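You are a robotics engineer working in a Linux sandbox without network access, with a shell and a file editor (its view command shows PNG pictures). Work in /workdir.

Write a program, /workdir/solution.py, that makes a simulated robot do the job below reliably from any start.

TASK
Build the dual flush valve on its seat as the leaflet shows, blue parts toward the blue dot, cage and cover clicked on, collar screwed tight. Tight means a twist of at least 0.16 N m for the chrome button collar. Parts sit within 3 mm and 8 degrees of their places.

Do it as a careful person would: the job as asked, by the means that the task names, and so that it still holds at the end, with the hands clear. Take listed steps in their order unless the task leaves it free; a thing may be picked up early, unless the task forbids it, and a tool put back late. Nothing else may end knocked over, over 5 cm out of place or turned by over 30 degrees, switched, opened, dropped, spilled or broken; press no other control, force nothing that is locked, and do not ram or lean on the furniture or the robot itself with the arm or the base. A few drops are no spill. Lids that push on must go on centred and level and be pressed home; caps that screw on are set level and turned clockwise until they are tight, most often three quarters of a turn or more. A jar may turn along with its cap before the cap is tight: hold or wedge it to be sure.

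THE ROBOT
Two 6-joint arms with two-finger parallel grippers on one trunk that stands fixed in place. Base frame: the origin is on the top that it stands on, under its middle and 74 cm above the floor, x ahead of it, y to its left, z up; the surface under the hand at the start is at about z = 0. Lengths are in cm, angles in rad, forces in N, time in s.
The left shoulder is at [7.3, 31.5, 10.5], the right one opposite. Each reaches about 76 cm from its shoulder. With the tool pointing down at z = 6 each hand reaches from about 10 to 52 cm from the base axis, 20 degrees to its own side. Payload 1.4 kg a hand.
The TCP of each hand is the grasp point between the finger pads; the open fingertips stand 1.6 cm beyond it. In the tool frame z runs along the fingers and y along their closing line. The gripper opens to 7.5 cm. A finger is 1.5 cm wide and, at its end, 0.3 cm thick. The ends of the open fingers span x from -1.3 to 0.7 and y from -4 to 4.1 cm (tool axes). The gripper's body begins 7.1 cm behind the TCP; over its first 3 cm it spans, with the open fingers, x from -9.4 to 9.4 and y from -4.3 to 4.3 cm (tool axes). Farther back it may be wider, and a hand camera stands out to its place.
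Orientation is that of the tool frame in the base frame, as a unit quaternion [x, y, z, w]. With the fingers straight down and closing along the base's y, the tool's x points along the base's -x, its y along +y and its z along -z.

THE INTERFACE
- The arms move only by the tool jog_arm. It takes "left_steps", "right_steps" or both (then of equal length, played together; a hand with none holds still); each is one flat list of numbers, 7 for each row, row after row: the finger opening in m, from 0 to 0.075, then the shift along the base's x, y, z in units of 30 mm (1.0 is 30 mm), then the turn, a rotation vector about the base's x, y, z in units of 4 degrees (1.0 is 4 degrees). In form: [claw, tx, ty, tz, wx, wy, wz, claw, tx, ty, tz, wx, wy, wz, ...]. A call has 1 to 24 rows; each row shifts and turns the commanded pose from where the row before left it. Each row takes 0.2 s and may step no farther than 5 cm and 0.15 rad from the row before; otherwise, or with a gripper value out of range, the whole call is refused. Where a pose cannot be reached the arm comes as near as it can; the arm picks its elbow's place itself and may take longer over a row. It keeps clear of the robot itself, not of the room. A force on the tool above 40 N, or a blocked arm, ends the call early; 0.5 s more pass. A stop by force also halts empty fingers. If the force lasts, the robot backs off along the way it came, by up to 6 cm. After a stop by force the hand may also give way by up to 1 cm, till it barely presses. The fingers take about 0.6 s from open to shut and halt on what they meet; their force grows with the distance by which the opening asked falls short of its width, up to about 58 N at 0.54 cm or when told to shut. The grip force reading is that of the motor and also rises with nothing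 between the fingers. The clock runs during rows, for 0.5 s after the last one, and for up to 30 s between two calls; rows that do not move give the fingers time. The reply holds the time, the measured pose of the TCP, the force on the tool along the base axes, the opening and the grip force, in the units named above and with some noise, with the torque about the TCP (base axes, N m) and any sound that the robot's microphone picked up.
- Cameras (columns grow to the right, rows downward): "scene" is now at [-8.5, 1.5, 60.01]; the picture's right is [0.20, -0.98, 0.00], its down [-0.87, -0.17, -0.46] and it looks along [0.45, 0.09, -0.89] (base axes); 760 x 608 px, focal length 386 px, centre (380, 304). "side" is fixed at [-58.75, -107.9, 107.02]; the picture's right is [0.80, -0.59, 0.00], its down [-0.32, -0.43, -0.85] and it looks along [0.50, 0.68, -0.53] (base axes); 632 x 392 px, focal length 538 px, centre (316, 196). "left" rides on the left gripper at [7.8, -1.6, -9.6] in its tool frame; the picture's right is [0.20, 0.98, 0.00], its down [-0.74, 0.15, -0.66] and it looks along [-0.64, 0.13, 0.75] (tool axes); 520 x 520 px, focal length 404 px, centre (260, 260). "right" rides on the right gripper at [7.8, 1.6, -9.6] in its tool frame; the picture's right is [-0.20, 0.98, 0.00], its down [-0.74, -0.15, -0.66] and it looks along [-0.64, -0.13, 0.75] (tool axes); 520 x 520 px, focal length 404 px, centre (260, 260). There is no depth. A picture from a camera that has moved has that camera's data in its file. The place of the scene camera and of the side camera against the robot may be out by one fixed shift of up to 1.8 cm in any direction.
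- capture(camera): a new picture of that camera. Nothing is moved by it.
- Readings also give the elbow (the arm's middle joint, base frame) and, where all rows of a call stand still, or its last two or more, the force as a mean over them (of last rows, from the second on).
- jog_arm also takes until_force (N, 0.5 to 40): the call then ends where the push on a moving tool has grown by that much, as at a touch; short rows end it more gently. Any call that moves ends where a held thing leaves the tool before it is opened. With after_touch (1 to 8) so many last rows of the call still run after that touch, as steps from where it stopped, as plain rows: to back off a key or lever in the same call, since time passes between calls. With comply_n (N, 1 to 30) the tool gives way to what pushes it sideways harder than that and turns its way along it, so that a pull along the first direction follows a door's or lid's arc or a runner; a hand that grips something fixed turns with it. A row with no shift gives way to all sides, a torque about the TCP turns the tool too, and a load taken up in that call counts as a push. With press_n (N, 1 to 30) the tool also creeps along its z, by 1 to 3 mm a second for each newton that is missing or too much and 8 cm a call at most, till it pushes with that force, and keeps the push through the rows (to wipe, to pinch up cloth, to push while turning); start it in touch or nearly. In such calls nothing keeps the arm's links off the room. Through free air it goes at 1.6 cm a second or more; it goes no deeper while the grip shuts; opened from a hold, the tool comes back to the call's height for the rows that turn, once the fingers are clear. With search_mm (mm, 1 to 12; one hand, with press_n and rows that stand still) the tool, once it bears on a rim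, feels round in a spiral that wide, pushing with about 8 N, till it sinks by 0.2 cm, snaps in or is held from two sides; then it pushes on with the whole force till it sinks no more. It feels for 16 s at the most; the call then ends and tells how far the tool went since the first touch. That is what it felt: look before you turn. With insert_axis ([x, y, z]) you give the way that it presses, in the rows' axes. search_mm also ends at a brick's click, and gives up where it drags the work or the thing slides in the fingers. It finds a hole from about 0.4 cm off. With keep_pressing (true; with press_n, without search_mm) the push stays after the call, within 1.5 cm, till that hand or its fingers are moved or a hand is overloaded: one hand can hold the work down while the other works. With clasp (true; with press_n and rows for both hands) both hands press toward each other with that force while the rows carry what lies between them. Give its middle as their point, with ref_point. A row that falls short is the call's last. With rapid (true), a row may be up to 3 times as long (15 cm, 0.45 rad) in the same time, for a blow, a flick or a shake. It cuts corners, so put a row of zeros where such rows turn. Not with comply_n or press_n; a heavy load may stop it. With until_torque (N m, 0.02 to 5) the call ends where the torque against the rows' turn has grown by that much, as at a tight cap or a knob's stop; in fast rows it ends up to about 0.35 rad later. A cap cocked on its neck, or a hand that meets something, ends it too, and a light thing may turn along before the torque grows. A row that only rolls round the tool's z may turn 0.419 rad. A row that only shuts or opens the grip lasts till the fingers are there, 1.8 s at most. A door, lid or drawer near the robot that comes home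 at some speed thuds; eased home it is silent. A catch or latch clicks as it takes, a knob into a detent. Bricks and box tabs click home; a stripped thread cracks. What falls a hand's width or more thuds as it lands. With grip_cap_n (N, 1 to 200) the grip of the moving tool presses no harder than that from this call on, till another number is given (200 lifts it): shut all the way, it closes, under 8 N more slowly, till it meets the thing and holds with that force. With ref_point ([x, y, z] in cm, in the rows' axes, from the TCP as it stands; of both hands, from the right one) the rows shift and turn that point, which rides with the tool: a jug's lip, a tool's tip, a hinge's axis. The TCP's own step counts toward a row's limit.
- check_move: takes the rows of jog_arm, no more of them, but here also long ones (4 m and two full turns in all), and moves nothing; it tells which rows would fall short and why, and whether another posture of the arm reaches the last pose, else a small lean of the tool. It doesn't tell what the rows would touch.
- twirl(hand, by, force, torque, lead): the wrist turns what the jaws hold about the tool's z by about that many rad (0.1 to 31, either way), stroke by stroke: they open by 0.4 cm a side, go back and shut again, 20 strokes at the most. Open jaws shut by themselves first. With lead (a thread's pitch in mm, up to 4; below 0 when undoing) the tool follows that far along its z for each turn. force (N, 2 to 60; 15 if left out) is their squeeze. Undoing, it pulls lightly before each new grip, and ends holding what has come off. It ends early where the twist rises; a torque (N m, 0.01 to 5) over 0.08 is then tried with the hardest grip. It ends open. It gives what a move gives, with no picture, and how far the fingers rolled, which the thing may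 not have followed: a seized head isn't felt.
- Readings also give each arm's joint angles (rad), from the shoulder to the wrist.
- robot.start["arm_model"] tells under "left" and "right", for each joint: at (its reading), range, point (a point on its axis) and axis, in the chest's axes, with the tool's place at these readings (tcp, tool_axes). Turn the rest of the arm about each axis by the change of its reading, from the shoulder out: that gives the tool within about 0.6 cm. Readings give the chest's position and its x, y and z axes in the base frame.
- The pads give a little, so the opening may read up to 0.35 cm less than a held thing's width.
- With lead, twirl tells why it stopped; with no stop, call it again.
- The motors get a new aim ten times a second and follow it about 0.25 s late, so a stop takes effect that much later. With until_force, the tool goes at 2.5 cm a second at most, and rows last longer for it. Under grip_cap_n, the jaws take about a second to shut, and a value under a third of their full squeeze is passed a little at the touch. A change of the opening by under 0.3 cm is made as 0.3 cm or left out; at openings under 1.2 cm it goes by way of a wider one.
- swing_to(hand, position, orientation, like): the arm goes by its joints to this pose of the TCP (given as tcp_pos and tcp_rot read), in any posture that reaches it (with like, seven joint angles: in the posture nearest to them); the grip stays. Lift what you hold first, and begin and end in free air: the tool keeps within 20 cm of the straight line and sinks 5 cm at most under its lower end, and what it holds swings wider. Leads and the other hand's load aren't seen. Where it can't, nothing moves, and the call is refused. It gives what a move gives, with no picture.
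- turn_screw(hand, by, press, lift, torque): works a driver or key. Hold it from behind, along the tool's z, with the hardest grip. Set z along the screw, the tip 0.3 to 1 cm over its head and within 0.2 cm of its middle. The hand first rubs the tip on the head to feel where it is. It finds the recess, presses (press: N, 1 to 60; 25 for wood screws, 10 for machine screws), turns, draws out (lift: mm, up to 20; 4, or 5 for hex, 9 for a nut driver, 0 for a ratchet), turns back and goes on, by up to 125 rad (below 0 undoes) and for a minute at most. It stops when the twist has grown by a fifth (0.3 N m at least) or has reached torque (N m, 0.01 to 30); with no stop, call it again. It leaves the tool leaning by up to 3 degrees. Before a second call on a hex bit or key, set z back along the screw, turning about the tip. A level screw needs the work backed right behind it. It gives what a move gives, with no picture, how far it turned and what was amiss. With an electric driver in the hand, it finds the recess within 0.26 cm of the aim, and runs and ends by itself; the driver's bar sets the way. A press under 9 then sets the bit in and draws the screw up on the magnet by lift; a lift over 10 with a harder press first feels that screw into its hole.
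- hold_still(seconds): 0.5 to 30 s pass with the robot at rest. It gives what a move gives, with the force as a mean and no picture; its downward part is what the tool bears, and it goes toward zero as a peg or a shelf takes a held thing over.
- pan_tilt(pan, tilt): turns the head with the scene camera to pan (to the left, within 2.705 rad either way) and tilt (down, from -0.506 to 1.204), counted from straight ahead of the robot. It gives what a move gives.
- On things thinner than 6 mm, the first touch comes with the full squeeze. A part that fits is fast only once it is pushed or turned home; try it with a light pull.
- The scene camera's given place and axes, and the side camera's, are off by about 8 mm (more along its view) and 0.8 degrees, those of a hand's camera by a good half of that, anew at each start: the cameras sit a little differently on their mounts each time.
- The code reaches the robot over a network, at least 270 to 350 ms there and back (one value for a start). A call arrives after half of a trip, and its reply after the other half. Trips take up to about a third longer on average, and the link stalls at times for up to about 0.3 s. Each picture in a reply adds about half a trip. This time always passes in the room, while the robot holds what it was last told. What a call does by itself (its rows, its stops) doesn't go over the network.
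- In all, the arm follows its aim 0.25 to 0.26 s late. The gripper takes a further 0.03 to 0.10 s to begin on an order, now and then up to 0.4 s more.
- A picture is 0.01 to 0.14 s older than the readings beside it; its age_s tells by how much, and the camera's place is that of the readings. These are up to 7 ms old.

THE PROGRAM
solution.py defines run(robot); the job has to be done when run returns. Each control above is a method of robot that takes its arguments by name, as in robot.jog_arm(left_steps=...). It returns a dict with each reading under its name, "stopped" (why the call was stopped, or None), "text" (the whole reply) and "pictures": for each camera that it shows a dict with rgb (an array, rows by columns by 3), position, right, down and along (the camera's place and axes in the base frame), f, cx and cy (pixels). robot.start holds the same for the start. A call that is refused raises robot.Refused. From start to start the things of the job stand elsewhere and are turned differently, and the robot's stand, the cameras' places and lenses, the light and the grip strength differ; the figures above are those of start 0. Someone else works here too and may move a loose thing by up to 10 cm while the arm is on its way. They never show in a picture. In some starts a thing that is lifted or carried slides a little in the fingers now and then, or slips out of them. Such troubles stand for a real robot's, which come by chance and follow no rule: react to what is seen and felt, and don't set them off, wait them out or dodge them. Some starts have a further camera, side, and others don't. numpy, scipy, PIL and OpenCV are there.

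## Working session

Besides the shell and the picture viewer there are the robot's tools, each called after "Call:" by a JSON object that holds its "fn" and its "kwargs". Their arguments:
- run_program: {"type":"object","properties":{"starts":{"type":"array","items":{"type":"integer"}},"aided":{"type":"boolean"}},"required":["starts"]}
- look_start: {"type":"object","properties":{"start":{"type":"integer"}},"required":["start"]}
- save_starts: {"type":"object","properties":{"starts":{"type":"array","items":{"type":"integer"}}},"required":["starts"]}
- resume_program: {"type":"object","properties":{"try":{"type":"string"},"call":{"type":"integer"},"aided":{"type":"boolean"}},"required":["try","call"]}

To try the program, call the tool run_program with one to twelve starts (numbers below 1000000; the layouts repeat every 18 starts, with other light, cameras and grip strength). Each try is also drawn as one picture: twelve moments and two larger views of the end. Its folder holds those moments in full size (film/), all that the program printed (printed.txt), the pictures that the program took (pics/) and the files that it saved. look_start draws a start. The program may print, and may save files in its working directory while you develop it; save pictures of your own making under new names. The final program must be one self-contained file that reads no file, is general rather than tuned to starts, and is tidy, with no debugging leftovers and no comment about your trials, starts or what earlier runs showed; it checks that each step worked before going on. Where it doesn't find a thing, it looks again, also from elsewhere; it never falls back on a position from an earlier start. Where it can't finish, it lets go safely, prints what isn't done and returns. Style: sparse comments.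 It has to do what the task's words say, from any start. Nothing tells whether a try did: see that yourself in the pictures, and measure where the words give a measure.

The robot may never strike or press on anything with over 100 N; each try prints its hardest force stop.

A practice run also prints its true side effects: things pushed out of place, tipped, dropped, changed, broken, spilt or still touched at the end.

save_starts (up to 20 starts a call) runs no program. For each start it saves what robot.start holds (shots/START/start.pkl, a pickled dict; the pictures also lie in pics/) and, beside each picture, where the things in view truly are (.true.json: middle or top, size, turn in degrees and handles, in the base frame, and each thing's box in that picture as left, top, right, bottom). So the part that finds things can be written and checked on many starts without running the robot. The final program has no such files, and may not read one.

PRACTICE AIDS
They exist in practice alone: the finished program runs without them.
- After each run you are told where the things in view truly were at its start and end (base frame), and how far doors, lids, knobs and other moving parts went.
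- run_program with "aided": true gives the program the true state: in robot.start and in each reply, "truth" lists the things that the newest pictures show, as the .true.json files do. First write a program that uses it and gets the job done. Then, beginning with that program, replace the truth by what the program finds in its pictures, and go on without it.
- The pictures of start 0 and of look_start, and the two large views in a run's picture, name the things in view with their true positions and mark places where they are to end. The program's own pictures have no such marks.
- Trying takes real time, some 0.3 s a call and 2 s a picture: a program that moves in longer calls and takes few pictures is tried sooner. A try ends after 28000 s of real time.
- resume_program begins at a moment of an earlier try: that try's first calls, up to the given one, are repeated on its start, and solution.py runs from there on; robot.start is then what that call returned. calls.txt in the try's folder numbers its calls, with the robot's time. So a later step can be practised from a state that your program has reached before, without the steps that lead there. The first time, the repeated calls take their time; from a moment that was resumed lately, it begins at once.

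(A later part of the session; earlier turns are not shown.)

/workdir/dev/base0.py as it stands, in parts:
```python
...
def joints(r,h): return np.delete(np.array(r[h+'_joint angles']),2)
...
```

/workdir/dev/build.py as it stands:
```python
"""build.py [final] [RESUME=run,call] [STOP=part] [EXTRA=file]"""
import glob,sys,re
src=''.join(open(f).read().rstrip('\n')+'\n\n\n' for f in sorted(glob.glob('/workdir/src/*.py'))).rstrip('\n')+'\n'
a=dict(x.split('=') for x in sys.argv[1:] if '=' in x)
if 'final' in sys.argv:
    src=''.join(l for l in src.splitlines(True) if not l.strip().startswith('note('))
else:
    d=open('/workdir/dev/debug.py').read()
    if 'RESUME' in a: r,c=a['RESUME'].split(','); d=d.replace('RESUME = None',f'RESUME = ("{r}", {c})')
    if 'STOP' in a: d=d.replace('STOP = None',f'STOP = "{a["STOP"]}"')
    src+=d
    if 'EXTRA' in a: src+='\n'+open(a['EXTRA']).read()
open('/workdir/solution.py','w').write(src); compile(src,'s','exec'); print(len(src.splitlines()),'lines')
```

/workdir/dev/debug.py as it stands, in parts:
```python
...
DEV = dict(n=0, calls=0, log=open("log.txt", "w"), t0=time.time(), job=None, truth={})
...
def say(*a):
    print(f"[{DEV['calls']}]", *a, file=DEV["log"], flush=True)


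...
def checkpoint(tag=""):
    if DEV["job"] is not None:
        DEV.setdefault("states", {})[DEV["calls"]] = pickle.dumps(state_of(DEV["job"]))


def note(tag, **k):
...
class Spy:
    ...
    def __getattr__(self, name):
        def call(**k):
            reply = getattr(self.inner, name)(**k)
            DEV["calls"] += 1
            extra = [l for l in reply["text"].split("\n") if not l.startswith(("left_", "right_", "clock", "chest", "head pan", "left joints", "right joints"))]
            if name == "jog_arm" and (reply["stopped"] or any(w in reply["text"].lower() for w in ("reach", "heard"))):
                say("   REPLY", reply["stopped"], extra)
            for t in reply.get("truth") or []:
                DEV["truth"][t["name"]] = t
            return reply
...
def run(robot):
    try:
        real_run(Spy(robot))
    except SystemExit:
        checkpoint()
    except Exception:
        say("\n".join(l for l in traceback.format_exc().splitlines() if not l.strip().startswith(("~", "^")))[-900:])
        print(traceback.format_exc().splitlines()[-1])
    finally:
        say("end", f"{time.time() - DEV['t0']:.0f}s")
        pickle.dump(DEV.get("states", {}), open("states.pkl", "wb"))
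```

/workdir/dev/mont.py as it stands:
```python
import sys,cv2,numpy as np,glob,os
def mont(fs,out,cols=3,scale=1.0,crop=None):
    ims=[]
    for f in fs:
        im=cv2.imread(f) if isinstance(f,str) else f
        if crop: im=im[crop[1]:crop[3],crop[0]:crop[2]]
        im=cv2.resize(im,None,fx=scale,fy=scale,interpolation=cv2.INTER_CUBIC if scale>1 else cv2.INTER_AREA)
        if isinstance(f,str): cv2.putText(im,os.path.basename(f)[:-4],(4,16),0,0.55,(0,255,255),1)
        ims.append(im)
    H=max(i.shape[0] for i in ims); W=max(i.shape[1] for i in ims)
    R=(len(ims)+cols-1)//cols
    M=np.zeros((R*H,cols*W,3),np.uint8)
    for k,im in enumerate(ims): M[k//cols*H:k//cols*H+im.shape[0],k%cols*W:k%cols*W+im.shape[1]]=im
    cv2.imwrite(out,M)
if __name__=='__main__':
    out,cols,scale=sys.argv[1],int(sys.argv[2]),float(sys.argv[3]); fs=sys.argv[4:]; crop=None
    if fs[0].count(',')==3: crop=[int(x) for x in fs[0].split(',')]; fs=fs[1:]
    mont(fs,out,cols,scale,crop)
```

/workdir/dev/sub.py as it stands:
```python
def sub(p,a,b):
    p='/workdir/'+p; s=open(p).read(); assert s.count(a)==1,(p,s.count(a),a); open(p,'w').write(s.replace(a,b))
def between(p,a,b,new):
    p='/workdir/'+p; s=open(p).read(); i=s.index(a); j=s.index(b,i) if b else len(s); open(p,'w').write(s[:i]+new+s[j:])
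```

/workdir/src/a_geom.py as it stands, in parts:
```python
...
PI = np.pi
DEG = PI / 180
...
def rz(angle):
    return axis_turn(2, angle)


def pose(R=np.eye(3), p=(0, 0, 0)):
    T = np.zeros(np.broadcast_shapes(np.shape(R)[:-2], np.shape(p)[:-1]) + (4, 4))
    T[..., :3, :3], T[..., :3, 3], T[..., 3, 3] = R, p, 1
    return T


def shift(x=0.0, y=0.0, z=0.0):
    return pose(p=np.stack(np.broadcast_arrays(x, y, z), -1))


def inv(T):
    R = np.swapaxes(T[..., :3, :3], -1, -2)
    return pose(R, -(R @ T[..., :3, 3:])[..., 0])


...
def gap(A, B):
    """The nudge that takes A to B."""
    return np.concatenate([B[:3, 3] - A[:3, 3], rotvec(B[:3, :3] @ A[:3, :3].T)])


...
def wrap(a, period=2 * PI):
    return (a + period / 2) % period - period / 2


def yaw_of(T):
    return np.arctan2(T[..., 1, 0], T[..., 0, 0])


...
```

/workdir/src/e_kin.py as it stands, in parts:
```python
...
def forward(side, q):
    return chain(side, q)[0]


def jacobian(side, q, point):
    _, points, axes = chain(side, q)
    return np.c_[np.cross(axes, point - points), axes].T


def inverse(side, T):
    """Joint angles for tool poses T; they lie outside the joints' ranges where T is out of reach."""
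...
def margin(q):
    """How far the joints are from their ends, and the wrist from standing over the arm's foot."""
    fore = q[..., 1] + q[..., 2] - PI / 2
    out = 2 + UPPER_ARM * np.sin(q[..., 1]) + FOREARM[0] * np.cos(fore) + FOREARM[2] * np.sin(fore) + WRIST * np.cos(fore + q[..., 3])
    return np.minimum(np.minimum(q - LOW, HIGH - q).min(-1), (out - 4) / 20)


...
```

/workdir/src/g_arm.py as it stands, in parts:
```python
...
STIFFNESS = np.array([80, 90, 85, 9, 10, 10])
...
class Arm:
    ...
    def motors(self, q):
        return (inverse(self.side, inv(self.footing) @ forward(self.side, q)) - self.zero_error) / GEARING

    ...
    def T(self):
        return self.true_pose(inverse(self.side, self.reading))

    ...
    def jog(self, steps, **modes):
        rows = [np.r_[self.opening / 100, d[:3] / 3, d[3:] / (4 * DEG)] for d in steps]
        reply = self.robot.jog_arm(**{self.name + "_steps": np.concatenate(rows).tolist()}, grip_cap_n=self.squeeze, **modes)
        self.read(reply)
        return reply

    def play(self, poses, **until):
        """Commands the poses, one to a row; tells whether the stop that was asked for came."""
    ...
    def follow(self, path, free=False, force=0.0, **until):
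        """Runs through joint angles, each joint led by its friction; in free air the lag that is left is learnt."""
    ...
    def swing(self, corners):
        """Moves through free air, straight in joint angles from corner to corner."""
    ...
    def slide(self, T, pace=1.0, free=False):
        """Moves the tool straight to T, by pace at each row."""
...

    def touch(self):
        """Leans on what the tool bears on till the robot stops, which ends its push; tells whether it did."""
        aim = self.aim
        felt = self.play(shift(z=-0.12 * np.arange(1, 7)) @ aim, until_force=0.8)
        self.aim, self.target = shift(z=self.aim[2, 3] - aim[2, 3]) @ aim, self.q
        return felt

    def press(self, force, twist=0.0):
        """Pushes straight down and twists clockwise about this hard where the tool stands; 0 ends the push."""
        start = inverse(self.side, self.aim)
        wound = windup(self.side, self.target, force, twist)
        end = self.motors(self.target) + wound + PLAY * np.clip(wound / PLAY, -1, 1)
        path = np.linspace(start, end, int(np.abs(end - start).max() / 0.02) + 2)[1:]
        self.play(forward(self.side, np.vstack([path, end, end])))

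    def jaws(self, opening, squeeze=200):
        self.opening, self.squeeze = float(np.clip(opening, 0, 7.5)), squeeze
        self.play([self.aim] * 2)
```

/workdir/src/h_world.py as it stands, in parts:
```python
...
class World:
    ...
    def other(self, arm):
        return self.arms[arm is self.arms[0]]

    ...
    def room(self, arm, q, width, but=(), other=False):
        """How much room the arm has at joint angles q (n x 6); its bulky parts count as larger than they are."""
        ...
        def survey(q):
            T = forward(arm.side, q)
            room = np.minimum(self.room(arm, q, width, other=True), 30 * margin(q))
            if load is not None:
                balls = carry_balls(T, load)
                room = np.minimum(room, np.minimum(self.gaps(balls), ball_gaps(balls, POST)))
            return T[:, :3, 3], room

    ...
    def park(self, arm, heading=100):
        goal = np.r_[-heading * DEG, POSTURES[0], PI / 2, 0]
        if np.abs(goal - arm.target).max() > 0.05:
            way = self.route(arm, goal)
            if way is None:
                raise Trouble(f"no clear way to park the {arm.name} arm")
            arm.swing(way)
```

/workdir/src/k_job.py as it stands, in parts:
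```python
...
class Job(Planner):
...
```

```bash
cd /workdir && cat runs/026_start0/log.txt | cut -c1-220 | tail -14; cat src/d_fit.py | head -150
```

```text
[523] turn 1005.0 lag [1.3 0.8 -4.0mm -0.1 0.4 0.8deg] F [-1.8 -0.5  1.1] M [ 0.01 -0.06  0.06] None
[524] turn 1020.0 lag [0.7 1.2 -4.1mm -0.2 0.4 0.6deg] F [-1.7 -1.2  0.4] M [ 0.08 -0.02  0.05] None
[526] held collar own 0.53/210 0.54/92 base 0.48/111 0.54/59 grip [2.0 -0.8 3.3mm -0.5 -0.9 0.3deg] local [1.2 3.4 0.9mm -0.8 0.2 0.1deg]
[526]   hover collar [-0.3 -0.2 0.4mm -0.7 0.5 -0.0deg]
[530]   back {} [-1.6 -0.5 -1.7mm -0.2 -0.1 0.1deg] F [-0.9  0.8 -2.4] M [-0.01 -0.04 -0.03] w 6.82 
[532] turn 1035.0 lag [-0.7 2.6 -1.9mm -0.2 0.4 0.8deg] F [ 0.3 -1.9  2.9] M [ 0.07 -0.08  0.08] None
[533] turn 1050.0 lag [-0.7 2.6 -2.4mm -0.2 0.4 0.8deg] F [ 1.3 -2.   2.5] M [ 0.07 -0.04  0.05] None
[534] turn 1065.0 lag [-0.2 3.0 -2.2mm -0.3 0.4 1.0deg] F [ 1.1 -2.3  2.8] M [ 0.12 -0.02  0.07] None
[535] turn 1080.0 lag [-0.1 2.9 -2.3mm -0.4 0.4 1.1deg] F [ 0.1 -0.3  2. ] M [ 0.12 -0.06  0.1 ] None
[536]    REPLY stopped in row 7 (left hand): the torque grew by the amount asked; the commanded pose is now the measured one ['stopped in row 7 (left hand): the torque grew by the amount asked; the commanded pose is now 
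[536] turn 1095.0 lag [0.7 1.9 -2.0mm -0.2 0.5 8.2deg] F [-1.4  0.  -0.4] M [ 0.05 -0.07  0.01] stopped in row 7 (left hand): the torque grew by the amount asked; the commanded pose is now the measured one
[538] held collar own 0.54/218 0.57/75 base 0.68/144 0.53/52 grip [2.3 0.3 4.2mm -0.2 -0.8 0.1deg] local [2.1 2.8 1.3mm -0.8 0.2 -0.0deg]
[538]   hover collar [-0.1 -0.2 0.0mm -0.1 -0.0 -0.0deg]
[538] end 299s
# ---------------------------------------------------------------- fitting models to pictures

def tint(rgb):
    x = np.log(np.maximum(rgb, 0) + 8.0)
    return np.stack([x[..., 0] - x[..., 1], x[..., 1] - x[..., 2], x.mean(-1)], -1)


class View:
    """A picture with its camera's pose T, which a fit may refine."""

    def __init__(self, picture, T=None):
        self.rgb = np.ascontiguousarray(picture["rgb"])
        self.f, self.centre = picture["f"], np.array([picture["cx"], picture["cy"]]) - 0.5
        u, _, v = np.linalg.svd(np.array([picture["right"], picture["down"], picture["along"]], float).T)
        self.T = pose(u @ v, picture["position"]) if T is None else T
        self.size = np.array(self.rgb.shape[1::-1])
        self.smooth = cv2.GaussianBlur(self.rgb.astype(np.float32), (0, 0), 0.6)
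        self.screens, self.balls, self.arm = [], np.zeros((0, 4)), None
        c = tint(self.smooth[::6, ::6].reshape(-1, 3))
        brown = (np.abs(c[:, :2] - TINT[TABLE, :2]) < 0.2).all(1) & (c[:, 0] > 0.75 * c[:, 1])
        self.bias = np.array([0, 0, 4.5])
        if brown.sum() > 200:
            self.bias = np.median(c[brown], 0) - TINT[TABLE]

    def project(self, P):
        c = (np.asarray(P, float) - self.T[:3, 3]) @ self.T[:3, :3]
        return self.centre + self.f * c[..., :2] / np.maximum(c[..., 2:], 0.5)

    def rays(self, px):
        d = (np.asarray(px, float) - self.centre) / self.f
        return unit(np.concatenate([d, np.ones(d.shape[:-1] + (1,))], -1)) @ self.T[:3, :3].T

    def ground(self, px, z=0.0):
        d = self.rays(px)
        return self.T[:3, 3] + d * ((z - self.T[2, 3]) / np.minimum(d[..., 2:], -1e-3))

    def inside(self, px, border=2):
        return ((px > border) & (px < self.size - 1 - border)).all(-1)

    def sample(self, px):
        px = np.asarray(px, np.float32)
        flat = px.reshape(len(px), -1, 2)
        return cv2.remap(self.smooth, flat, None, cv2.INTER_LINEAR, borderMode=cv2.BORDER_REPLICATE).reshape(
            px.shape[:-1] + (3,))

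    def hidden(self, P):
        """Which points lie behind the robot's links."""
        eye = self.T[:3, 3]
        rays, to = unit(P - eye), self.balls[:, :3] - eye
        ahead = rays @ to.T
        near = (to ** 2).sum(1) - ahead ** 2 < self.balls[:, 3] ** 2
        return (near & (ahead > 0) & (ahead < np.linalg.norm(P - eye, axis=1)[:, None])).any(1)

    def scenery(self, bodies):
        return list(bodies) + [Body(shape, self.T @ T) for shape, T in self.screens]


class Edges:
    """The visible edges of one body in one view, and the picture's edges that may match them."""

    def __init__(self, view, body, bodies):
        self.view, self.body = view, body
        eye = view.T[:3, 3]
        local, along = body.shape.edges(move(inv(body.T), eye))
        P = move(body.T, local)
        px = view.project(P)
        step = (view.project(P + 0.01 * along @ body.T[:3, :3].T) - px) * 100
        length = np.linalg.norm(step, axis=1)
        k = np.flatnonzero(view.inside(px, 3) & (length > 0.25) & ((P - eye) @ view.T[:3, 2] > 2))
        k = k[~view.hidden(P[k])]
        scenery = view.scenery(bodies)
        depth = np.linalg.norm(P[k] - eye, axis=1)
        seen = cast(scenery, eye, unit(P[k] - eye))[0] > depth - 0.05
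        k, depth = k[seen], depth[seen]
        across = unit(step[k])[:, ::-1] * [1, -1]
        reach = np.minimum(0.5, 0.03 * view.f / depth)[:, None]
        (da, ma, na, _), (db, mb, nb, _) = (cast(scenery, eye, view.rays(px[k] + s * reach * across)) for s in (-1, 1))
        apart = np.abs(da - db) > 0.5
        real = ((ma != mb) | apart | ((na * nb).sum(1) < 0.85)) & (np.minimum(da, db) > depth - 0.6)
        self.index, self.local, self.px, self.across = k[real], local[k[real]], px[k[real]], across[real]
        self.sides = np.c_[ma, mb][real]
        self.front = (db < da)[real].astype(int)
        self.apart = apart[real]
        self.rise = (nb[:, 2] - na[:, 2])[real]
        plain = (ma == mb)[real]
        self.weight = np.minimum(length[self.index] / 4, 1.5) * np.where(plain, 0.35, 1.0)

    def strength(self, colours, spread):
        """How well colour profiles across the edges (last but one axis) look like these edges at each step."""
        d = np.diff(colours, axis=-2)
        light = d.mean(-1)
        size = np.sqrt(light ** 2 + ((d - light[..., None]) ** 2).sum(-1))
        c = tint(colours) - self.view.bias
        n = colours.shape[-2]
        at = np.arange(n - 1)
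        a, b = c[:, np.maximum(at - spread + 1, 0)], c[:, np.minimum(at + spread, n - 1)]
        want_a, want_b = TINT[self.sides[:, 0]][:, None], TINT[self.sides[:, 1]][:, None]
        scale = np.array([1, 1, 0.3])
        want, got = (want_b - want_a) * scale, (b - a) * scale
        share = (want * got).sum(-1) / ((want ** 2).sum(-1) + 1e-6)
        plain = (self.sides[:, 0] == self.sides[:, 1])[:, None]
        shiny = (self.sides == CHROME).any(1)[:, None]
        shade = np.where((self.rise[:, None] * light < 0) & (np.abs(self.rise) > 0.45)[:, None], 0.35, 1.0)
        fit = np.where(shiny, 0.8, np.where(plain, shade, np.clip(share / 0.4, 0.06, 1)))
        off = [np.linalg.norm((x - w)[..., :2], axis=-1) / (0.22 + 0.5 * np.linalg.norm(w[..., :2], axis=-1))
               for x, w in ((a, want_a), (b, want_b))]
        own = np.where(plain, np.maximum(*off), np.where(self.front[:, None] == 0, *off))
        fit = fit * np.where(shiny, 1.0, 1 / (1 + own ** 4))
        contrast = (np.abs(got[..., 2]) / 0.3 + np.linalg.norm(got[..., :2], axis=-1))
        contrast = np.minimum(contrast, size * 2 * spread / (colours[:, 1:].mean(-1) + 8) * 2)
        return size, fit * contrast ** 2 / (contrast ** 2 + 0.15 ** 2)

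    def search(self, reach):
        """Keeps the best few edges within reach pixels across each model edge."""
        s = np.arange(-reach - 1.5, reach + 1.6, 0.5)
        line = self.px[:, None] + s[None, :, None] * self.across[:, None]
        side = self.across[:, None, ::-1] * [1, -1]
        colours = sum(self.view.sample(line + t * side) for t in (-1.2, 0, 1.2)) / 3
        size, score = self.strength(colours, 3)
        size = cv2.GaussianBlur(size, (3, 1), 0)
        low, mid, high = size[:, :-2], size[:, 1:-1], size[:, 2:]
        score = np.where((mid > low) & (mid >= high), score[:, 1:-1], 0)
        where = (s[1:-2] + 0.25) + 0.25 * (low - high) / np.minimum(low - 2 * mid + high, -1e-6)
        best = np.argsort(-score * np.exp(-(where / (2 * reach)) ** 2), 1)[:, :4]
        self.score = np.take_along_axis(score, best, 1)
        self.offset = np.where(self.score > 0, np.take_along_axis(where, best, 1), 99.0)

    def misses(self):
        px = self.view.project(move(self.body.T, self.local))
        return self.offset - ((px - self.px) * self.across).sum(1)[:, None]

    def matched(self, blur):
        """Offset of each point to its likeliest edge, and the weight of that match."""
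        miss = self.misses()
        w = self.score * np.exp(-0.5 * (miss / blur) ** 2)
        total = w.sum(1)
        return (w * miss).sum(1) / (total + 1e-9), self.weight * total / (total + 0.15)

    def slopes(self):
        """How the points move across their edges with a nudge of the body and of the camera."""
        view = self.view
        P = move(self.body.T, self.local)
        c = (P - view.T[:3, 3]) @ view.T[:3, :3]
        g = np.c_[self.across, -(self.across * c[:, :2]).sum(1) / c[:, 2]] * (view.f / c[:, 2:]) @ view.T[:3, :3].T
        return np.c_[g, np.cross(P - self.body.T[:3, 3], g)], -np.c_[g, np.cross(P - view.T[:3, 3], g)]

    def support(self, blur=1.0):
        """The share of the model's edges that the picture bears out, and how much edge there is."""
        if not len(self.local):
            return 0.0, 0.0
```

```bash
cd /workdir && cat > /tmp/e.py <<'EOF'
import sys; sys.path.insert(0,'/workdir/dev')
from sub import *
between('src/g_arm.py','    def touch(self):','    def press(','''    def feel(self):
        """Reckons the commanded pose anew from the load on the joints."""
        self.jog(np.zeros((4, 6)))
        self.target = self.q
        load = np.r_[self.force / 100, self.torque] @ jacobian(self.side, self.target, self.T[:3, 3]) / [100, 100, 100, 100, 100, 100]
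        self.aim = forward(self.side, self.motors(self.target) - load / STIFFNESS)

''')
sub('src/g_arm.py',' / [100, 100, 100, 100, 100, 100]','')
EOF
python3 /tmp/e.py
cat > /tmp/x1.py <<'EOF'
def real_run(robot):
    job = Job(robot); job.survey()
    arm, part = job.arms[0], job.parts[8]
    def felt(tag):
        old = arm.aim; arm.feel(); note("felt " + tag, arm=arm, miss=gap(old, arm.aim))
    felt("start"); felt("again"); felt("again")
    arm.press(3); felt("pressed 3")
    job.park(job.other(arm))
    axis = pose(p=(arm.T @ arm.grip)[:3, 3])
    first = arm.T
    def about(T, angles, axis):
        return axis @ pose(rz(angles)) @ inv(axis) @ T
    angles = np.arange(-120, 121, 5) * DEG
    q = inverse(arm.side, about(first, angles, axis))
    ok = (margin(q) > 0.12) & (job.room(arm, q, part.width + 1.4, [part], other=True) > 0.3)
    bad = angles[~ok]
    low, high = bad[bad < 0].max(initial=-PI / 2) + 5 * DEG, bad[bad > 0].min(initial=PI / 2) - 5 * DEG
    say("range", low / DEG, high / DEG)
    at, turned, tight = 0.0, 0.0, False
    grip = arm.grip
    for stroke in range(14):
        arm.jaws(0, 10)
        while at > low + 2 * DEG and not tight:
            by = min(20 * DEG, at - low)
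            arm.target = arm.q
            path = inverse(arm.side, about(arm.T, -np.linspace(0, by, int(by / (1.5 * DEG)) + 2)[1:], pose(p=(arm.T @ grip)[:3, 3])))
            tight = arm.follow(path, force=3, until_torque=0.1)
            now = wrap(yaw_of(arm.T) - yaw_of(first)) 
            turned, at = turned + at - now, now
            note("turn", arm=arm, turned=round(turned / DEG), miss=gap(about(first, at, axis), arm.T))
        if tight:
            break
        felt("end")
        arm.press(0)
        arm.jaws(part.width + 1.4)
        arm.swing(list(inverse(arm.side, shift(z=-turned / PI * 0.1) @ about(first, np.linspace(at, high + 4 * DEG, 6), axis))[1:]))
        arm.slide(shift(z=-turned / PI * 0.1) @ about(first, high, axis), 0.3, free=True)
        at = high
        note("back", arm=arm, miss=gap(arm.aimed, arm.T))
        felt("free")
    arm.jaws(0, 35)
    felt("hard")
    ref = arm.T
    for twist in (0.1, 0.2, 0.3, 0.4, 0.5, 0.6, 0.8, 1.0, 1.3, 1.6):
        arm.target = arm.q
        arm.press(10, twist)
        note("twist", arm=arm, twist=twist, miss=gap(ref, arm.T))
        if "heard" in arm.sound:
            break
    arm.target = arm.q
    arm.press(0)
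    note("eased", arm=arm, miss=gap(ref, arm.T))
EOF
python3 dev/build.py RESUME=025_start0,407 EXTRA=/tmp/x1.py
```

```text
2030 lines
```

Call:
{"fn": "resume_program", "kwargs": {"try": "025_start0", "call": 407}}

```text
start 0: the program ran to its end; ended at 978 s after 40 calls; force stops 0; side effects: valve collar is still touched; picture: runs/029_start0/film.png
truly, at the start (base frame, cm): red valve washer middle [21.2, 47.9, 0.5], turned -165.0 degrees; grey lift tube middle [39.7, 27.7, 3.9], turned 123.0 degrees; blue float middle [15.9, 6.0, 2.1], turned -40.0 degrees; green float middle [14.7, 19.5, 1.3], turned 11.0 degrees; blue push rod middle [22.3, -4.6, 2.5], turned -90.0 degrees; blue dotted button middle [20.5, 39.5, 1.1], turned 121.0 degrees; green push rod middle [22.3, -8.8, 2.5], turned -90.0 degrees; green dotted button middle [31.3, -0.9, 1.1], turned 161.0 degrees; valve cage middle [47.7, -20.1, 3.1], turned -129.0 degrees; grey valve cover middle [38.1, 49.5, 1.2], turned -151.0 degrees; chrome button collar middle [3.4, 10.0, 1.7], turned 144.0 degrees
truly, at the end (base frame, cm): red valve washer middle [28.3, 16.7, 2.9], turned 122.0 degrees; grey lift tube middle [28.3, 16.7, 6.7], turned 94.0 degrees; blue float middle [28.3, 21.8, 7.5], turned -52.0 degrees; green float middle [28.3, 11.7, 6.7], turned -62.0 degrees; blue push rod middle [28.3, 17.8, 14.0], turned -74.0 degrees; blue dotted button middle [20.5, 39.5, 1.1], turned 121.0 degrees; green push rod middle [28.3, 15.8, 14.0], turned -76.0 degrees; green dotted button middle [31.3, -0.9, 1.1], turned 161.0 degrees; valve cage middle [28.3, 16.8, 7.6], turned -90.0 degrees; grey valve cover middle [28.3, 16.8, 12.4], turned 90.0 degrees; chrome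 button collar middle [28.3, 16.8, 14.3], turned 30.0 degrees; valve leaflet middle [57.9, 24.6, 13.3], turned -89.0 degrees
```

```bash
cd /workdir && cat runs/029_start0/log.txt | cut -c1-200
```

```text
[408]   felt start {} [9.0 -5.4 7.6mm -1.7 -2.5 0.2deg] F [-0.83  0.67 -1.93] M [-0.02 -0.03 -0.04] w 5.57 
[409]   felt again {} [-0.8 0.8 -0.4mm 0.2 0.2 -0.1deg] F [-0.7   0.51 -1.87] M [-0.02 -0.02 -0.02] w 5.57 
[410]   felt again {} [0.1 0.2 0.4mm -0.0 -0.1 0.1deg] F [-0.7   0.46 -2.01] M [-0.02 -0.03 -0.03] w 5.57 
[412]   felt pressed 3 {} [-11.0 5.9 -2.8mm 1.4 2.7 -0.2deg] F [ 0.94 -0.51  4.72] M [-0.02 -0.13  0.02] w 5.57 
[414] range -75.0 75.0
[416]   turn {'turned': 20} [1.2 -0.8 0.2mm 0.1 0.6 -0.2deg] F [-3.4 -1.2  1.5] M [ 0.15 -0.27  0.07] w 5.58 
[417]   turn {'turned': 39} [1.6 -0.7 -0.2mm 0.2 0.7 -0.3deg] F [-2.  -1.6  0.5] M [ 0.19 -0.21  0.08] w 5.58 
[418]   turn {'turned': 59} [1.8 -1.2 -0.7mm -0.1 1.1 -0.6deg] F [-3.2 -0.8  1. ] M [ 0.02 -0.45  0.  ] w 5.58 
[419]   turn {'turned': 75} [1.4 -2.0 -1.2mm -0.3 1.9 -0.9deg] F [-1.2 -0.1  2.9] M [-0.01 -0.33  0.06] w 5.6 
[420]   felt end {} [10.5 -4.1 0.4mm -1.3 -2.3 0.2deg] F [-2.4   0.65  2.27] M [-0.04 -0.2   0.01] w 5.6 
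[425]   back {} [-2.3 2.0 0.2mm -0.1 0.2 0.4deg] F [ 0.   0.  -0.7] M [-0.01  0.04  0.  ] w 7.01 
[426]   felt free {} [-0.5 1.1 0.5mm 0.6 0.2 0.2deg] F [-0.07 -0.19 -0.09] M [ 0.02 -0.01  0.03] w 7.01 
[428]   turn {'turned': 93} [0.5 0.1 -0.4mm -1.0 0.2 -0.4deg] F [ 0.4 -2.2  1.6] M [-0.04 -0.02  0.04] w 5.66 
[429]   turn {'turned': 112} [0.8 0.1 -0.8mm -1.2 0.9 -0.5deg] F [ 0.8 -1.9  3.7] M [0.08 0.06 0.05] w 5.66 
[430]   turn {'turned': 132} [1.0 -0.1 -0.9mm -1.0 1.9 -0.7deg] F [ 1.9 -1.8  3.2] M [0.18 0.08 0.12] w 5.66 
[431]   turn {'turned': 151} [1.4 -0.6 -1.3mm -0.2 3.1 -0.8deg] F [-0.6 -1.3  1.5] M [ 0.1  -0.06  0.07] w 5.66 
[432]   turn {'turned': 170} [1.7 -0.8 -1.7mm 0.9 4.1 -1.2deg] F [-2.3 -1.6  0.9] M [ 0.13 -0.19  0.06] w 5.68 
[433]   turn {'turned': 189} [1.7 -2.0 -2.6mm 2.9 5.0 -1.6deg] F [-1.1 -0.3  0.6] M [ 0.06 -0.1   0.01] w 5.7 
[434]    REPLY stopped in row 3 (left hand): the torque grew by the amount asked; the commanded pose is now the measured one ['stopped in row 3 (left hand): the torque grew by the amount asked; the co
[434]   turn {'turned': 191} [1.8 -2.2 -2.7mm 3.9 6.0 -1.9deg] F [-0.1 -0.6  0.6] M [ 0.11 -0.43 -0.05] w 5.73 ['stopped in row 3 (left hand): the torque grew by the amount asked; the commanded pose i
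[436]   felt hard {} [-3.7 -0.0 -1.1mm -0.1 1.2 0.4deg] F [-0.37 -0.01  0.27] M [ 0.05 -0.21 -0.04] w 5.68 
[437]   twist {'twist': 0.1} [0.2 1.0 -1.0mm 0.3 -0.3 -0.4deg] F [ 0.78 -1.43 12.15] M [ 0.05 -0.01  0.09] w 5.68 
[438]   twist {'twist': 0.2} [-0.0 0.7 -1.1mm 0.5 -0.3 -1.0deg] F [ 0.07 -0.23 12.85] M [ 0.01 -0.1   0.08] w 5.66 
[439]   twist {'twist': 0.3} [-0.1 0.6 -1.3mm 0.4 -0.9 -2.7deg] F [-0.62  0.04 11.6 ] M [-0.03 -0.06  0.05] w 5.66 
[440]   twist {'twist': 0.4} [-0.1 0.5 -1.4mm 0.4 -1.3 -4.7deg] F [ 0.24 -1.01 10.79] M [0.03 0.02 0.07] w 5.66 
[441]   twist {'twist': 0.5} [-0.1 0.5 -1.7mm 0.6 -1.8 -7.1deg] F [ 0.02  0.17 11.43] M [-0.07  0.06  0.08] w 5.63 
[442]   twist {'twist': 0.6} [-0.0 0.2 -2.0mm 0.8 -2.5 -10.3deg] F [ 1.05  0.64 11.64] M [-0.13  0.09  0.06] w 5.63 
[443]   twist {'twist': 0.8} [-0.1 -0.4 -2.5mm 0.8 -3.4 -14.1deg] F [ 0.08  1.47 11.34] M [-0.09  0.13  0.04] w 5.62 
[444]   twist {'twist': 1.0} [0.0 -0.6 -2.9mm 0.8 -4.4 -18.9deg] F [ 0.9   0.76 11.89] M [-0.04  0.3   0.07] w 5.6 
[445]   twist {'twist': 1.3} [0.3 -0.8 -3.3mm 0.8 -5.7 -25.2deg] F [ 1.5   1.15 13.13] M [-0.03  0.41  0.07] w 5.6 
[446]   twist {'twist': 1.6} [0.4 -1.5 -3.9mm 0.9 -7.5 -33.3deg] F [ 1.54  2.09 12.67] M [0.07 0.69 0.08] w 5.62 
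[447]   eased {} [1.8 0.2 -3.2mm 0.6 -7.6 -32.6deg] F [ 0.33 -1.21  0.39] M [ 0.25  0.36 -0.03] w 5.62 
[447] end 81s
```

```bash
cd /workdir && ls runs/029_start0; tail -3 runs/029_start0/calls.txt | cut -c1-600; cat dev/replay.py dev/lib.py
```

```text
calls.txt
film
film.png
log.txt
printed.txt
solution.py
start.pkl
states.pkl
445 973.6 s jog_arm
446 976.3 s jog_arm
447 977.9 s jog_arm
"""Offline: restore a job state and serve stored pictures."""
exec(open('/workdir/dev/lib.py').read())
from PIL import Image
def load_pic(path):
    d=json.load(open(path[:-4]+'.json')); d['rgb']=np.array(Image.open(path).convert('RGB')); return d
class Fake:
    def __init__(s,run): s.run=run; s.start=pickle.load(open(f'/workdir/runs/{run}/start.pkl','rb')); s.queue=[]
    def capture(s,camera):
        f=s.queue.pop(0); assert camera in f,(f,camera); return {'pictures':{camera:load_pic(f)}}
def restored(run,call=None):
    st=pickle.load(open(f'/workdir/runs/{run}/states.pkl','rb')); s=pickle.loads(st[call or max(st)])
    r=Fake(run); job=Job(r); names={t.name:t for t in job.things}
    for t in job.things: vars(t).update(s['things'][t.name])
    for a,d in zip(job.arms,s['arms']): vars(a).update(d); a.held=names.get(d['held'])
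    job.head_error=s['head_error']; return job,r
import pickle,glob,json,time,sys,os
os.environ['OPENBLAS_NUM_THREADS']='1'
for f in sorted(glob.glob('/workdir/src/*.py')): exec(compile(open(f).read(),f,'exec'))
exec(open('/workdir/dev/models.py').read())
from mont import mont
np.set_printoptions(precision=2,suppress=True,linewidth=170)
def draw(view,found,scale=2,box=None,col=None):
    pts=np.vstack([e.view.project(move(e.body.T,e.local)) for e in found if e.view is view]+[np.zeros((0,2))])
    if box is None:
        lo=np.maximum(pts.min(0)-15,0).astype(int); hi=np.minimum(pts.max(0)+15,view.size).astype(int)
    else: lo,hi=np.array(box[:2]),np.array(box[2:])
    im=cv2.resize(view.rgb[lo[1]:hi[1],lo[0]:hi[0],::-1],None,fx=scale,fy=scale,interpolation=cv2.INTER_CUBIC)
    for e in found:
        if e.view is not view or not len(e.local): continue
        px=e.view.project(move(e.body.T,e.local))
        ok=(e.score*np.exp(-0.5*(e.misses()/1.0)**2)).max(1)>0.25 if hasattr(e,'score') else np.ones(len(px),bool)
        for p,o in zip(px,ok):
            q=((p-lo+0.5)*scale-0.5)*16; cv2.circle(im,(int(q[0]),int(q[1])),20,(255,0,255) if o else (0,255,255),-1,cv2.LINE_AA,4)
    return im
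def aim(v,b,bodies,reach=45,step=1.5):
    e=Edges(v,b,bodies)
    if len(e.local)<10: return 0
    d,sc=e.best_shift(reach,step)
    c=move(b.T,b.shape.middle); v.T=pose(turn_onto(v.rays(v.project(c)+d),unit(c-v.T[:3,3]))@v.T[:3,:3],v.T[:3,3])
    return sc
def ba(make,p,items,fixed=(),reaches=(8,6,4,3,2.5,2),extra=(),sp=0.3):
    """items: (view, body, ties, other bodies); views are free"""
    keys=[k for k in p if k not in fixed]; p0=dict(p); n=len(keys)
    for reach in reaches:
        sh=make(p); sh2=[make({**p,k:p[k]+1e-5}) for k in keys]
        data=[]
        for v,b,ties,others in items:
            b.shape=sh; e=Edges(v,b,[b]+others)
            if len(e.local)<10: continue
            e.search(reach); eye=move(inv(b.T),v.T[:3,3]); base=sh.edges(eye)[0]
            D=[]
            for s2 in sh2:
                q=s2.edges(eye)[0]
                D.append((q[e.index]-base[e.index])/1e-5 if q.shape==base.shape else np.zeros_like(e.local))
            data.append((e,np.stack(D,-1),ties))
        for blur in np.maximum(reach*np.array([0.6,0.45,0.33,0.25,0.25]),0.6):
            S=np.eye(n)/sp**2; gs=np.array([(p[k]-p0[k])/sp**2 for k in keys]); back=[]
            for e,D,ties in data:
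                miss,w=e.matched(blur); w=np.sqrt(w)/max(1,blur); Jb,Jv=e.slopes()
                Jp=np.einsum('ni,nik->nk',Jb[:,:3]@e.body.T[:3,:3],D)*w[:,None]; Jv=Jv*w[:,None]; r=-miss*w
                A=Jv.T@Jv; ga=Jv.T@r
                for t in ties:
                    er,sl=t.linear(); J=sl[id(e.view)]; A+=J.T@J; ga+=J.T@er
                B=Jv.T@Jp; Ai=np.linalg.inv(A)
                S+=Jp.T@Jp-B.T@Ai@B; gs+=Jp.T@r-B.T@Ai@ga; back.append((Ai,B,ga))
            dp=-np.linalg.solve(S,gs)
            for k,x in zip(keys,dp): p[k]+=x
            for (e,D,_),(Ai,B,ga) in zip(data,back):
                e.view.T=nudge(e.view.T,-Ai@(ga+B@dp)); e.local=e.local+D@dp
    sd=np.sqrt(np.diag(np.linalg.inv(S)))
    print(' '.join(f"{k}={p[k]:.3f}" + (f"(±{s:.2f})" if s>0.015 else '') for k,s in zip(keys,sd)))
    print('support',np.array([e.support()[0] for e,_,_ in data]))
    return [e for e,_,_ in data]

SH={'washer':ring(RED,1.1,2.4,1.0,0.1,0.1).done(),'tube':tube_shape(),'cage':cage_shape(),'blue float':ring(BLUE,.34,1.8,4.2,.2,.15).done(.25),'green float':ring(GREEN,.34,1.5,2.6,.2,.15).done(.25),'cover':cover_shape(),'collar':collar_shape(),'blue rod':rod_shape(BLUE),'green rod':rod_shape(GREEN),'blue button':button_shape(BLUE),'green button':button_shape(GREEN),'leaflet':leaflet_shape()}
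def short(n):
    w=n.split(); return w[0]+' '+w[-1] if w[0] in('blue','green') else w[-1]
def truth_pose(t):
    n=short(t['name']); R=rz(t['yaw']*DEG); c=np.array([0,0,t['size'][2]/2])
    if n=='cage' and t['tilt']>45: R=R@rz(PI)@rx(-95*DEG)
    if n=='leaflet': R=R@rz(PI/2)
    if 'button' in n: c[0]=1.05
    return pose(R,t['centre']-R@c)
def start_truth(k):
    out={}
    for f in glob.glob(f'/workdir/shots/{k}/pics/000_*.true.json'):
        t=json.load(open(f)); t=t if isinstance(t,list) else t['things']
        for x in t: out[short(x['name'])]=truth_pose(x)
    return out
DBG=False
def note(tag,**k): pass
```

```bash
cd /workdir && cat > /tmp/e.py <<'EOF'
import sys; sys.path.insert(0,'/workdir/dev')
from sub import *
sub('dev/debug.py','''            extra = [''','''            if name == "jog_arm":
                DEV.setdefault("jogs", []).append((DEV["calls"], k, {a: b for a, b in reply.items() if a != "pictures"}))
            extra = [''')
sub('dev/debug.py','''        pickle.dump(DEV.get("states", {}), open("states.pkl", "wb"))''','''        pickle.dump(DEV.get("states", {}), open("states.pkl", "wb"))
        pickle.dump(DEV.get("jogs", []), open("jogs.pkl", "wb"))''')
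EOF
python3 /tmp/e.py
cat > /tmp/x1.py <<'EOF'
def real_run(robot):
    job = Job(robot); job.survey()
    arm, part = job.arms[0], job.parts[8]
    axis = pose(p=(arm.T @ arm.grip)[:3, 3])
    first = arm.T
    arm.jaws(part.width + 1.4)
    job.park(job.other(arm))
    def about(T, angles, axis):
        return axis @ pose(rz(angles)) @ inv(axis) @ T
    angles = np.arange(-120, 121, 5) * DEG
    q = inverse(arm.side, about(first, angles, axis))
    ok = (margin(q) > 0.12) & (job.room(arm, q, part.width + 1.4, [part], other=True) > 0.3)
    bad = angles[~ok]
    low, high = bad[bad < 0].max(initial=-PI / 2) + 5 * DEG, bad[bad > 0].min(initial=PI / 2) - 5 * DEG
    say("range", low / DEG, high / DEG)
    at, turned, tight = 0.0, 0.0, False
    for stroke in range(14):
        tool = shift(z=-turned / PI * 0.1) @ first
        arm.jaws(part.width + 1.4)
        arm.swing(list(inverse(arm.side, about(tool, np.linspace(at, high + 4 * DEG, 4), axis))[1:]))
        arm.slide(about(tool, high, axis), 0.3, free=True)
        note("back", arm=arm, miss=gap(arm.aimed, arm.T))
        arm.jaws(0, 10)
        note("gripped", arm=arm, miss=gap(arm.aimed, arm.T))
        angles = np.arange(high, low, -1.5 * DEG)
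        path = inverse(arm.side, shift(z=(angles - high) / PI * 0.1) @ about(tool, angles, axis))
        for piece in np.array_split(path, len(path) // 20 + 1):
            tight = arm.follow(piece, force=3, until_torque=0.1)
            at = wrap(yaw_of(arm.T) - yaw_of(first)) 
            note("turn", arm=arm, turned=round((turned + high - at) / DEG), miss=gap(about(tool, at, axis), arm.T))
            if tight:
                break
        turned += high - at
        if tight:
            break
        arm.press(0)
    checkpoint()
    arm.jaws(0, 35)
    ref = arm.T
    note("hard", arm=arm)
    arm.target = arm.q
    arm.press(12)
    base = inverse(arm.side, arm.aim)
    for j in range(6):
        for s in (1, -1, 0):
            q = base + s * np.eye(6)[j] * 0.012
            arm.play(forward(arm.side, np.array([q] * 7)))
    for twist in (0.1, 0.2, 0.3, 0.4, 0.5, 0.6, 0.8, 1.0, 1.3, 1.6):
        arm.target = arm.q
        arm.press(10, twist)
        note("twist", arm=arm, twist=twist, miss=gap(ref, arm.T))
        if "heard" in arm.sound:
            break
    arm.target = arm.q
    arm.press(0)
    note("eased", arm=arm, miss=gap(ref, arm.T))
EOF
python3 dev/build.py RESUME=025_start0,407 EXTRA=/tmp/x1.py
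```

```text
2037 lines
```

Call:
{"fn": "resume_program", "kwargs": {"try": "025_start0", "call": 407}}

```text
start 0: the program ran to its end; ended at 1273 s after 123 calls; force stops 0; side effects: valve collar is still touched; picture: runs/030_start0/film.png
truly, at the start (base frame, cm): red valve washer middle [21.2, 47.9, 0.5], turned -165.0 degrees; grey lift tube middle [39.7, 27.7, 3.9], turned 123.0 degrees; blue float middle [15.9, 6.0, 2.1], turned -40.0 degrees; green float middle [14.7, 19.5, 1.3], turned 11.0 degrees; blue push rod middle [22.3, -4.6, 2.5], turned -90.0 degrees; blue dotted button middle [20.5, 39.5, 1.1], turned 121.0 degrees; green push rod middle [22.3, -8.8, 2.5], turned -90.0 degrees; green dotted button middle [31.3, -0.9, 1.1], turned 161.0 degrees; valve cage middle [47.7, -20.1, 3.1], turned -129.0 degrees; grey valve cover middle [38.1, 49.5, 1.2], turned -151.0 degrees; chrome button collar middle [3.4, 10.0, 1.7], turned 144.0 degrees
truly, at the end (base frame, cm): red valve washer middle [28.3, 16.7, 2.9], turned 122.0 degrees; grey lift tube middle [28.3, 16.7, 6.7], turned 94.0 degrees; blue float middle [28.3, 21.8, 7.5], turned -52.0 degrees; green float middle [28.3, 11.7, 6.7], turned -62.0 degrees; blue push rod middle [28.3, 17.7, 14.0], turned -77.0 degrees; blue dotted button middle [20.5, 39.5, 1.1], turned 121.0 degrees; green push rod middle [28.3, 15.7, 14.0], turned -76.0 degrees; green dotted button middle [31.3, -0.9, 1.1], turned 161.0 degrees; valve cage middle [28.3, 16.8, 7.6], turned -90.0 degrees; grey valve cover middle [28.3, 16.8, 12.4], turned 90.0 degrees; chrome button collar middle [28.3, 16.8, 13.8], turned -119.0 degrees; valve leaflet middle [57.9, 24.6, 13.3], turned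 -89.0 degrees
```

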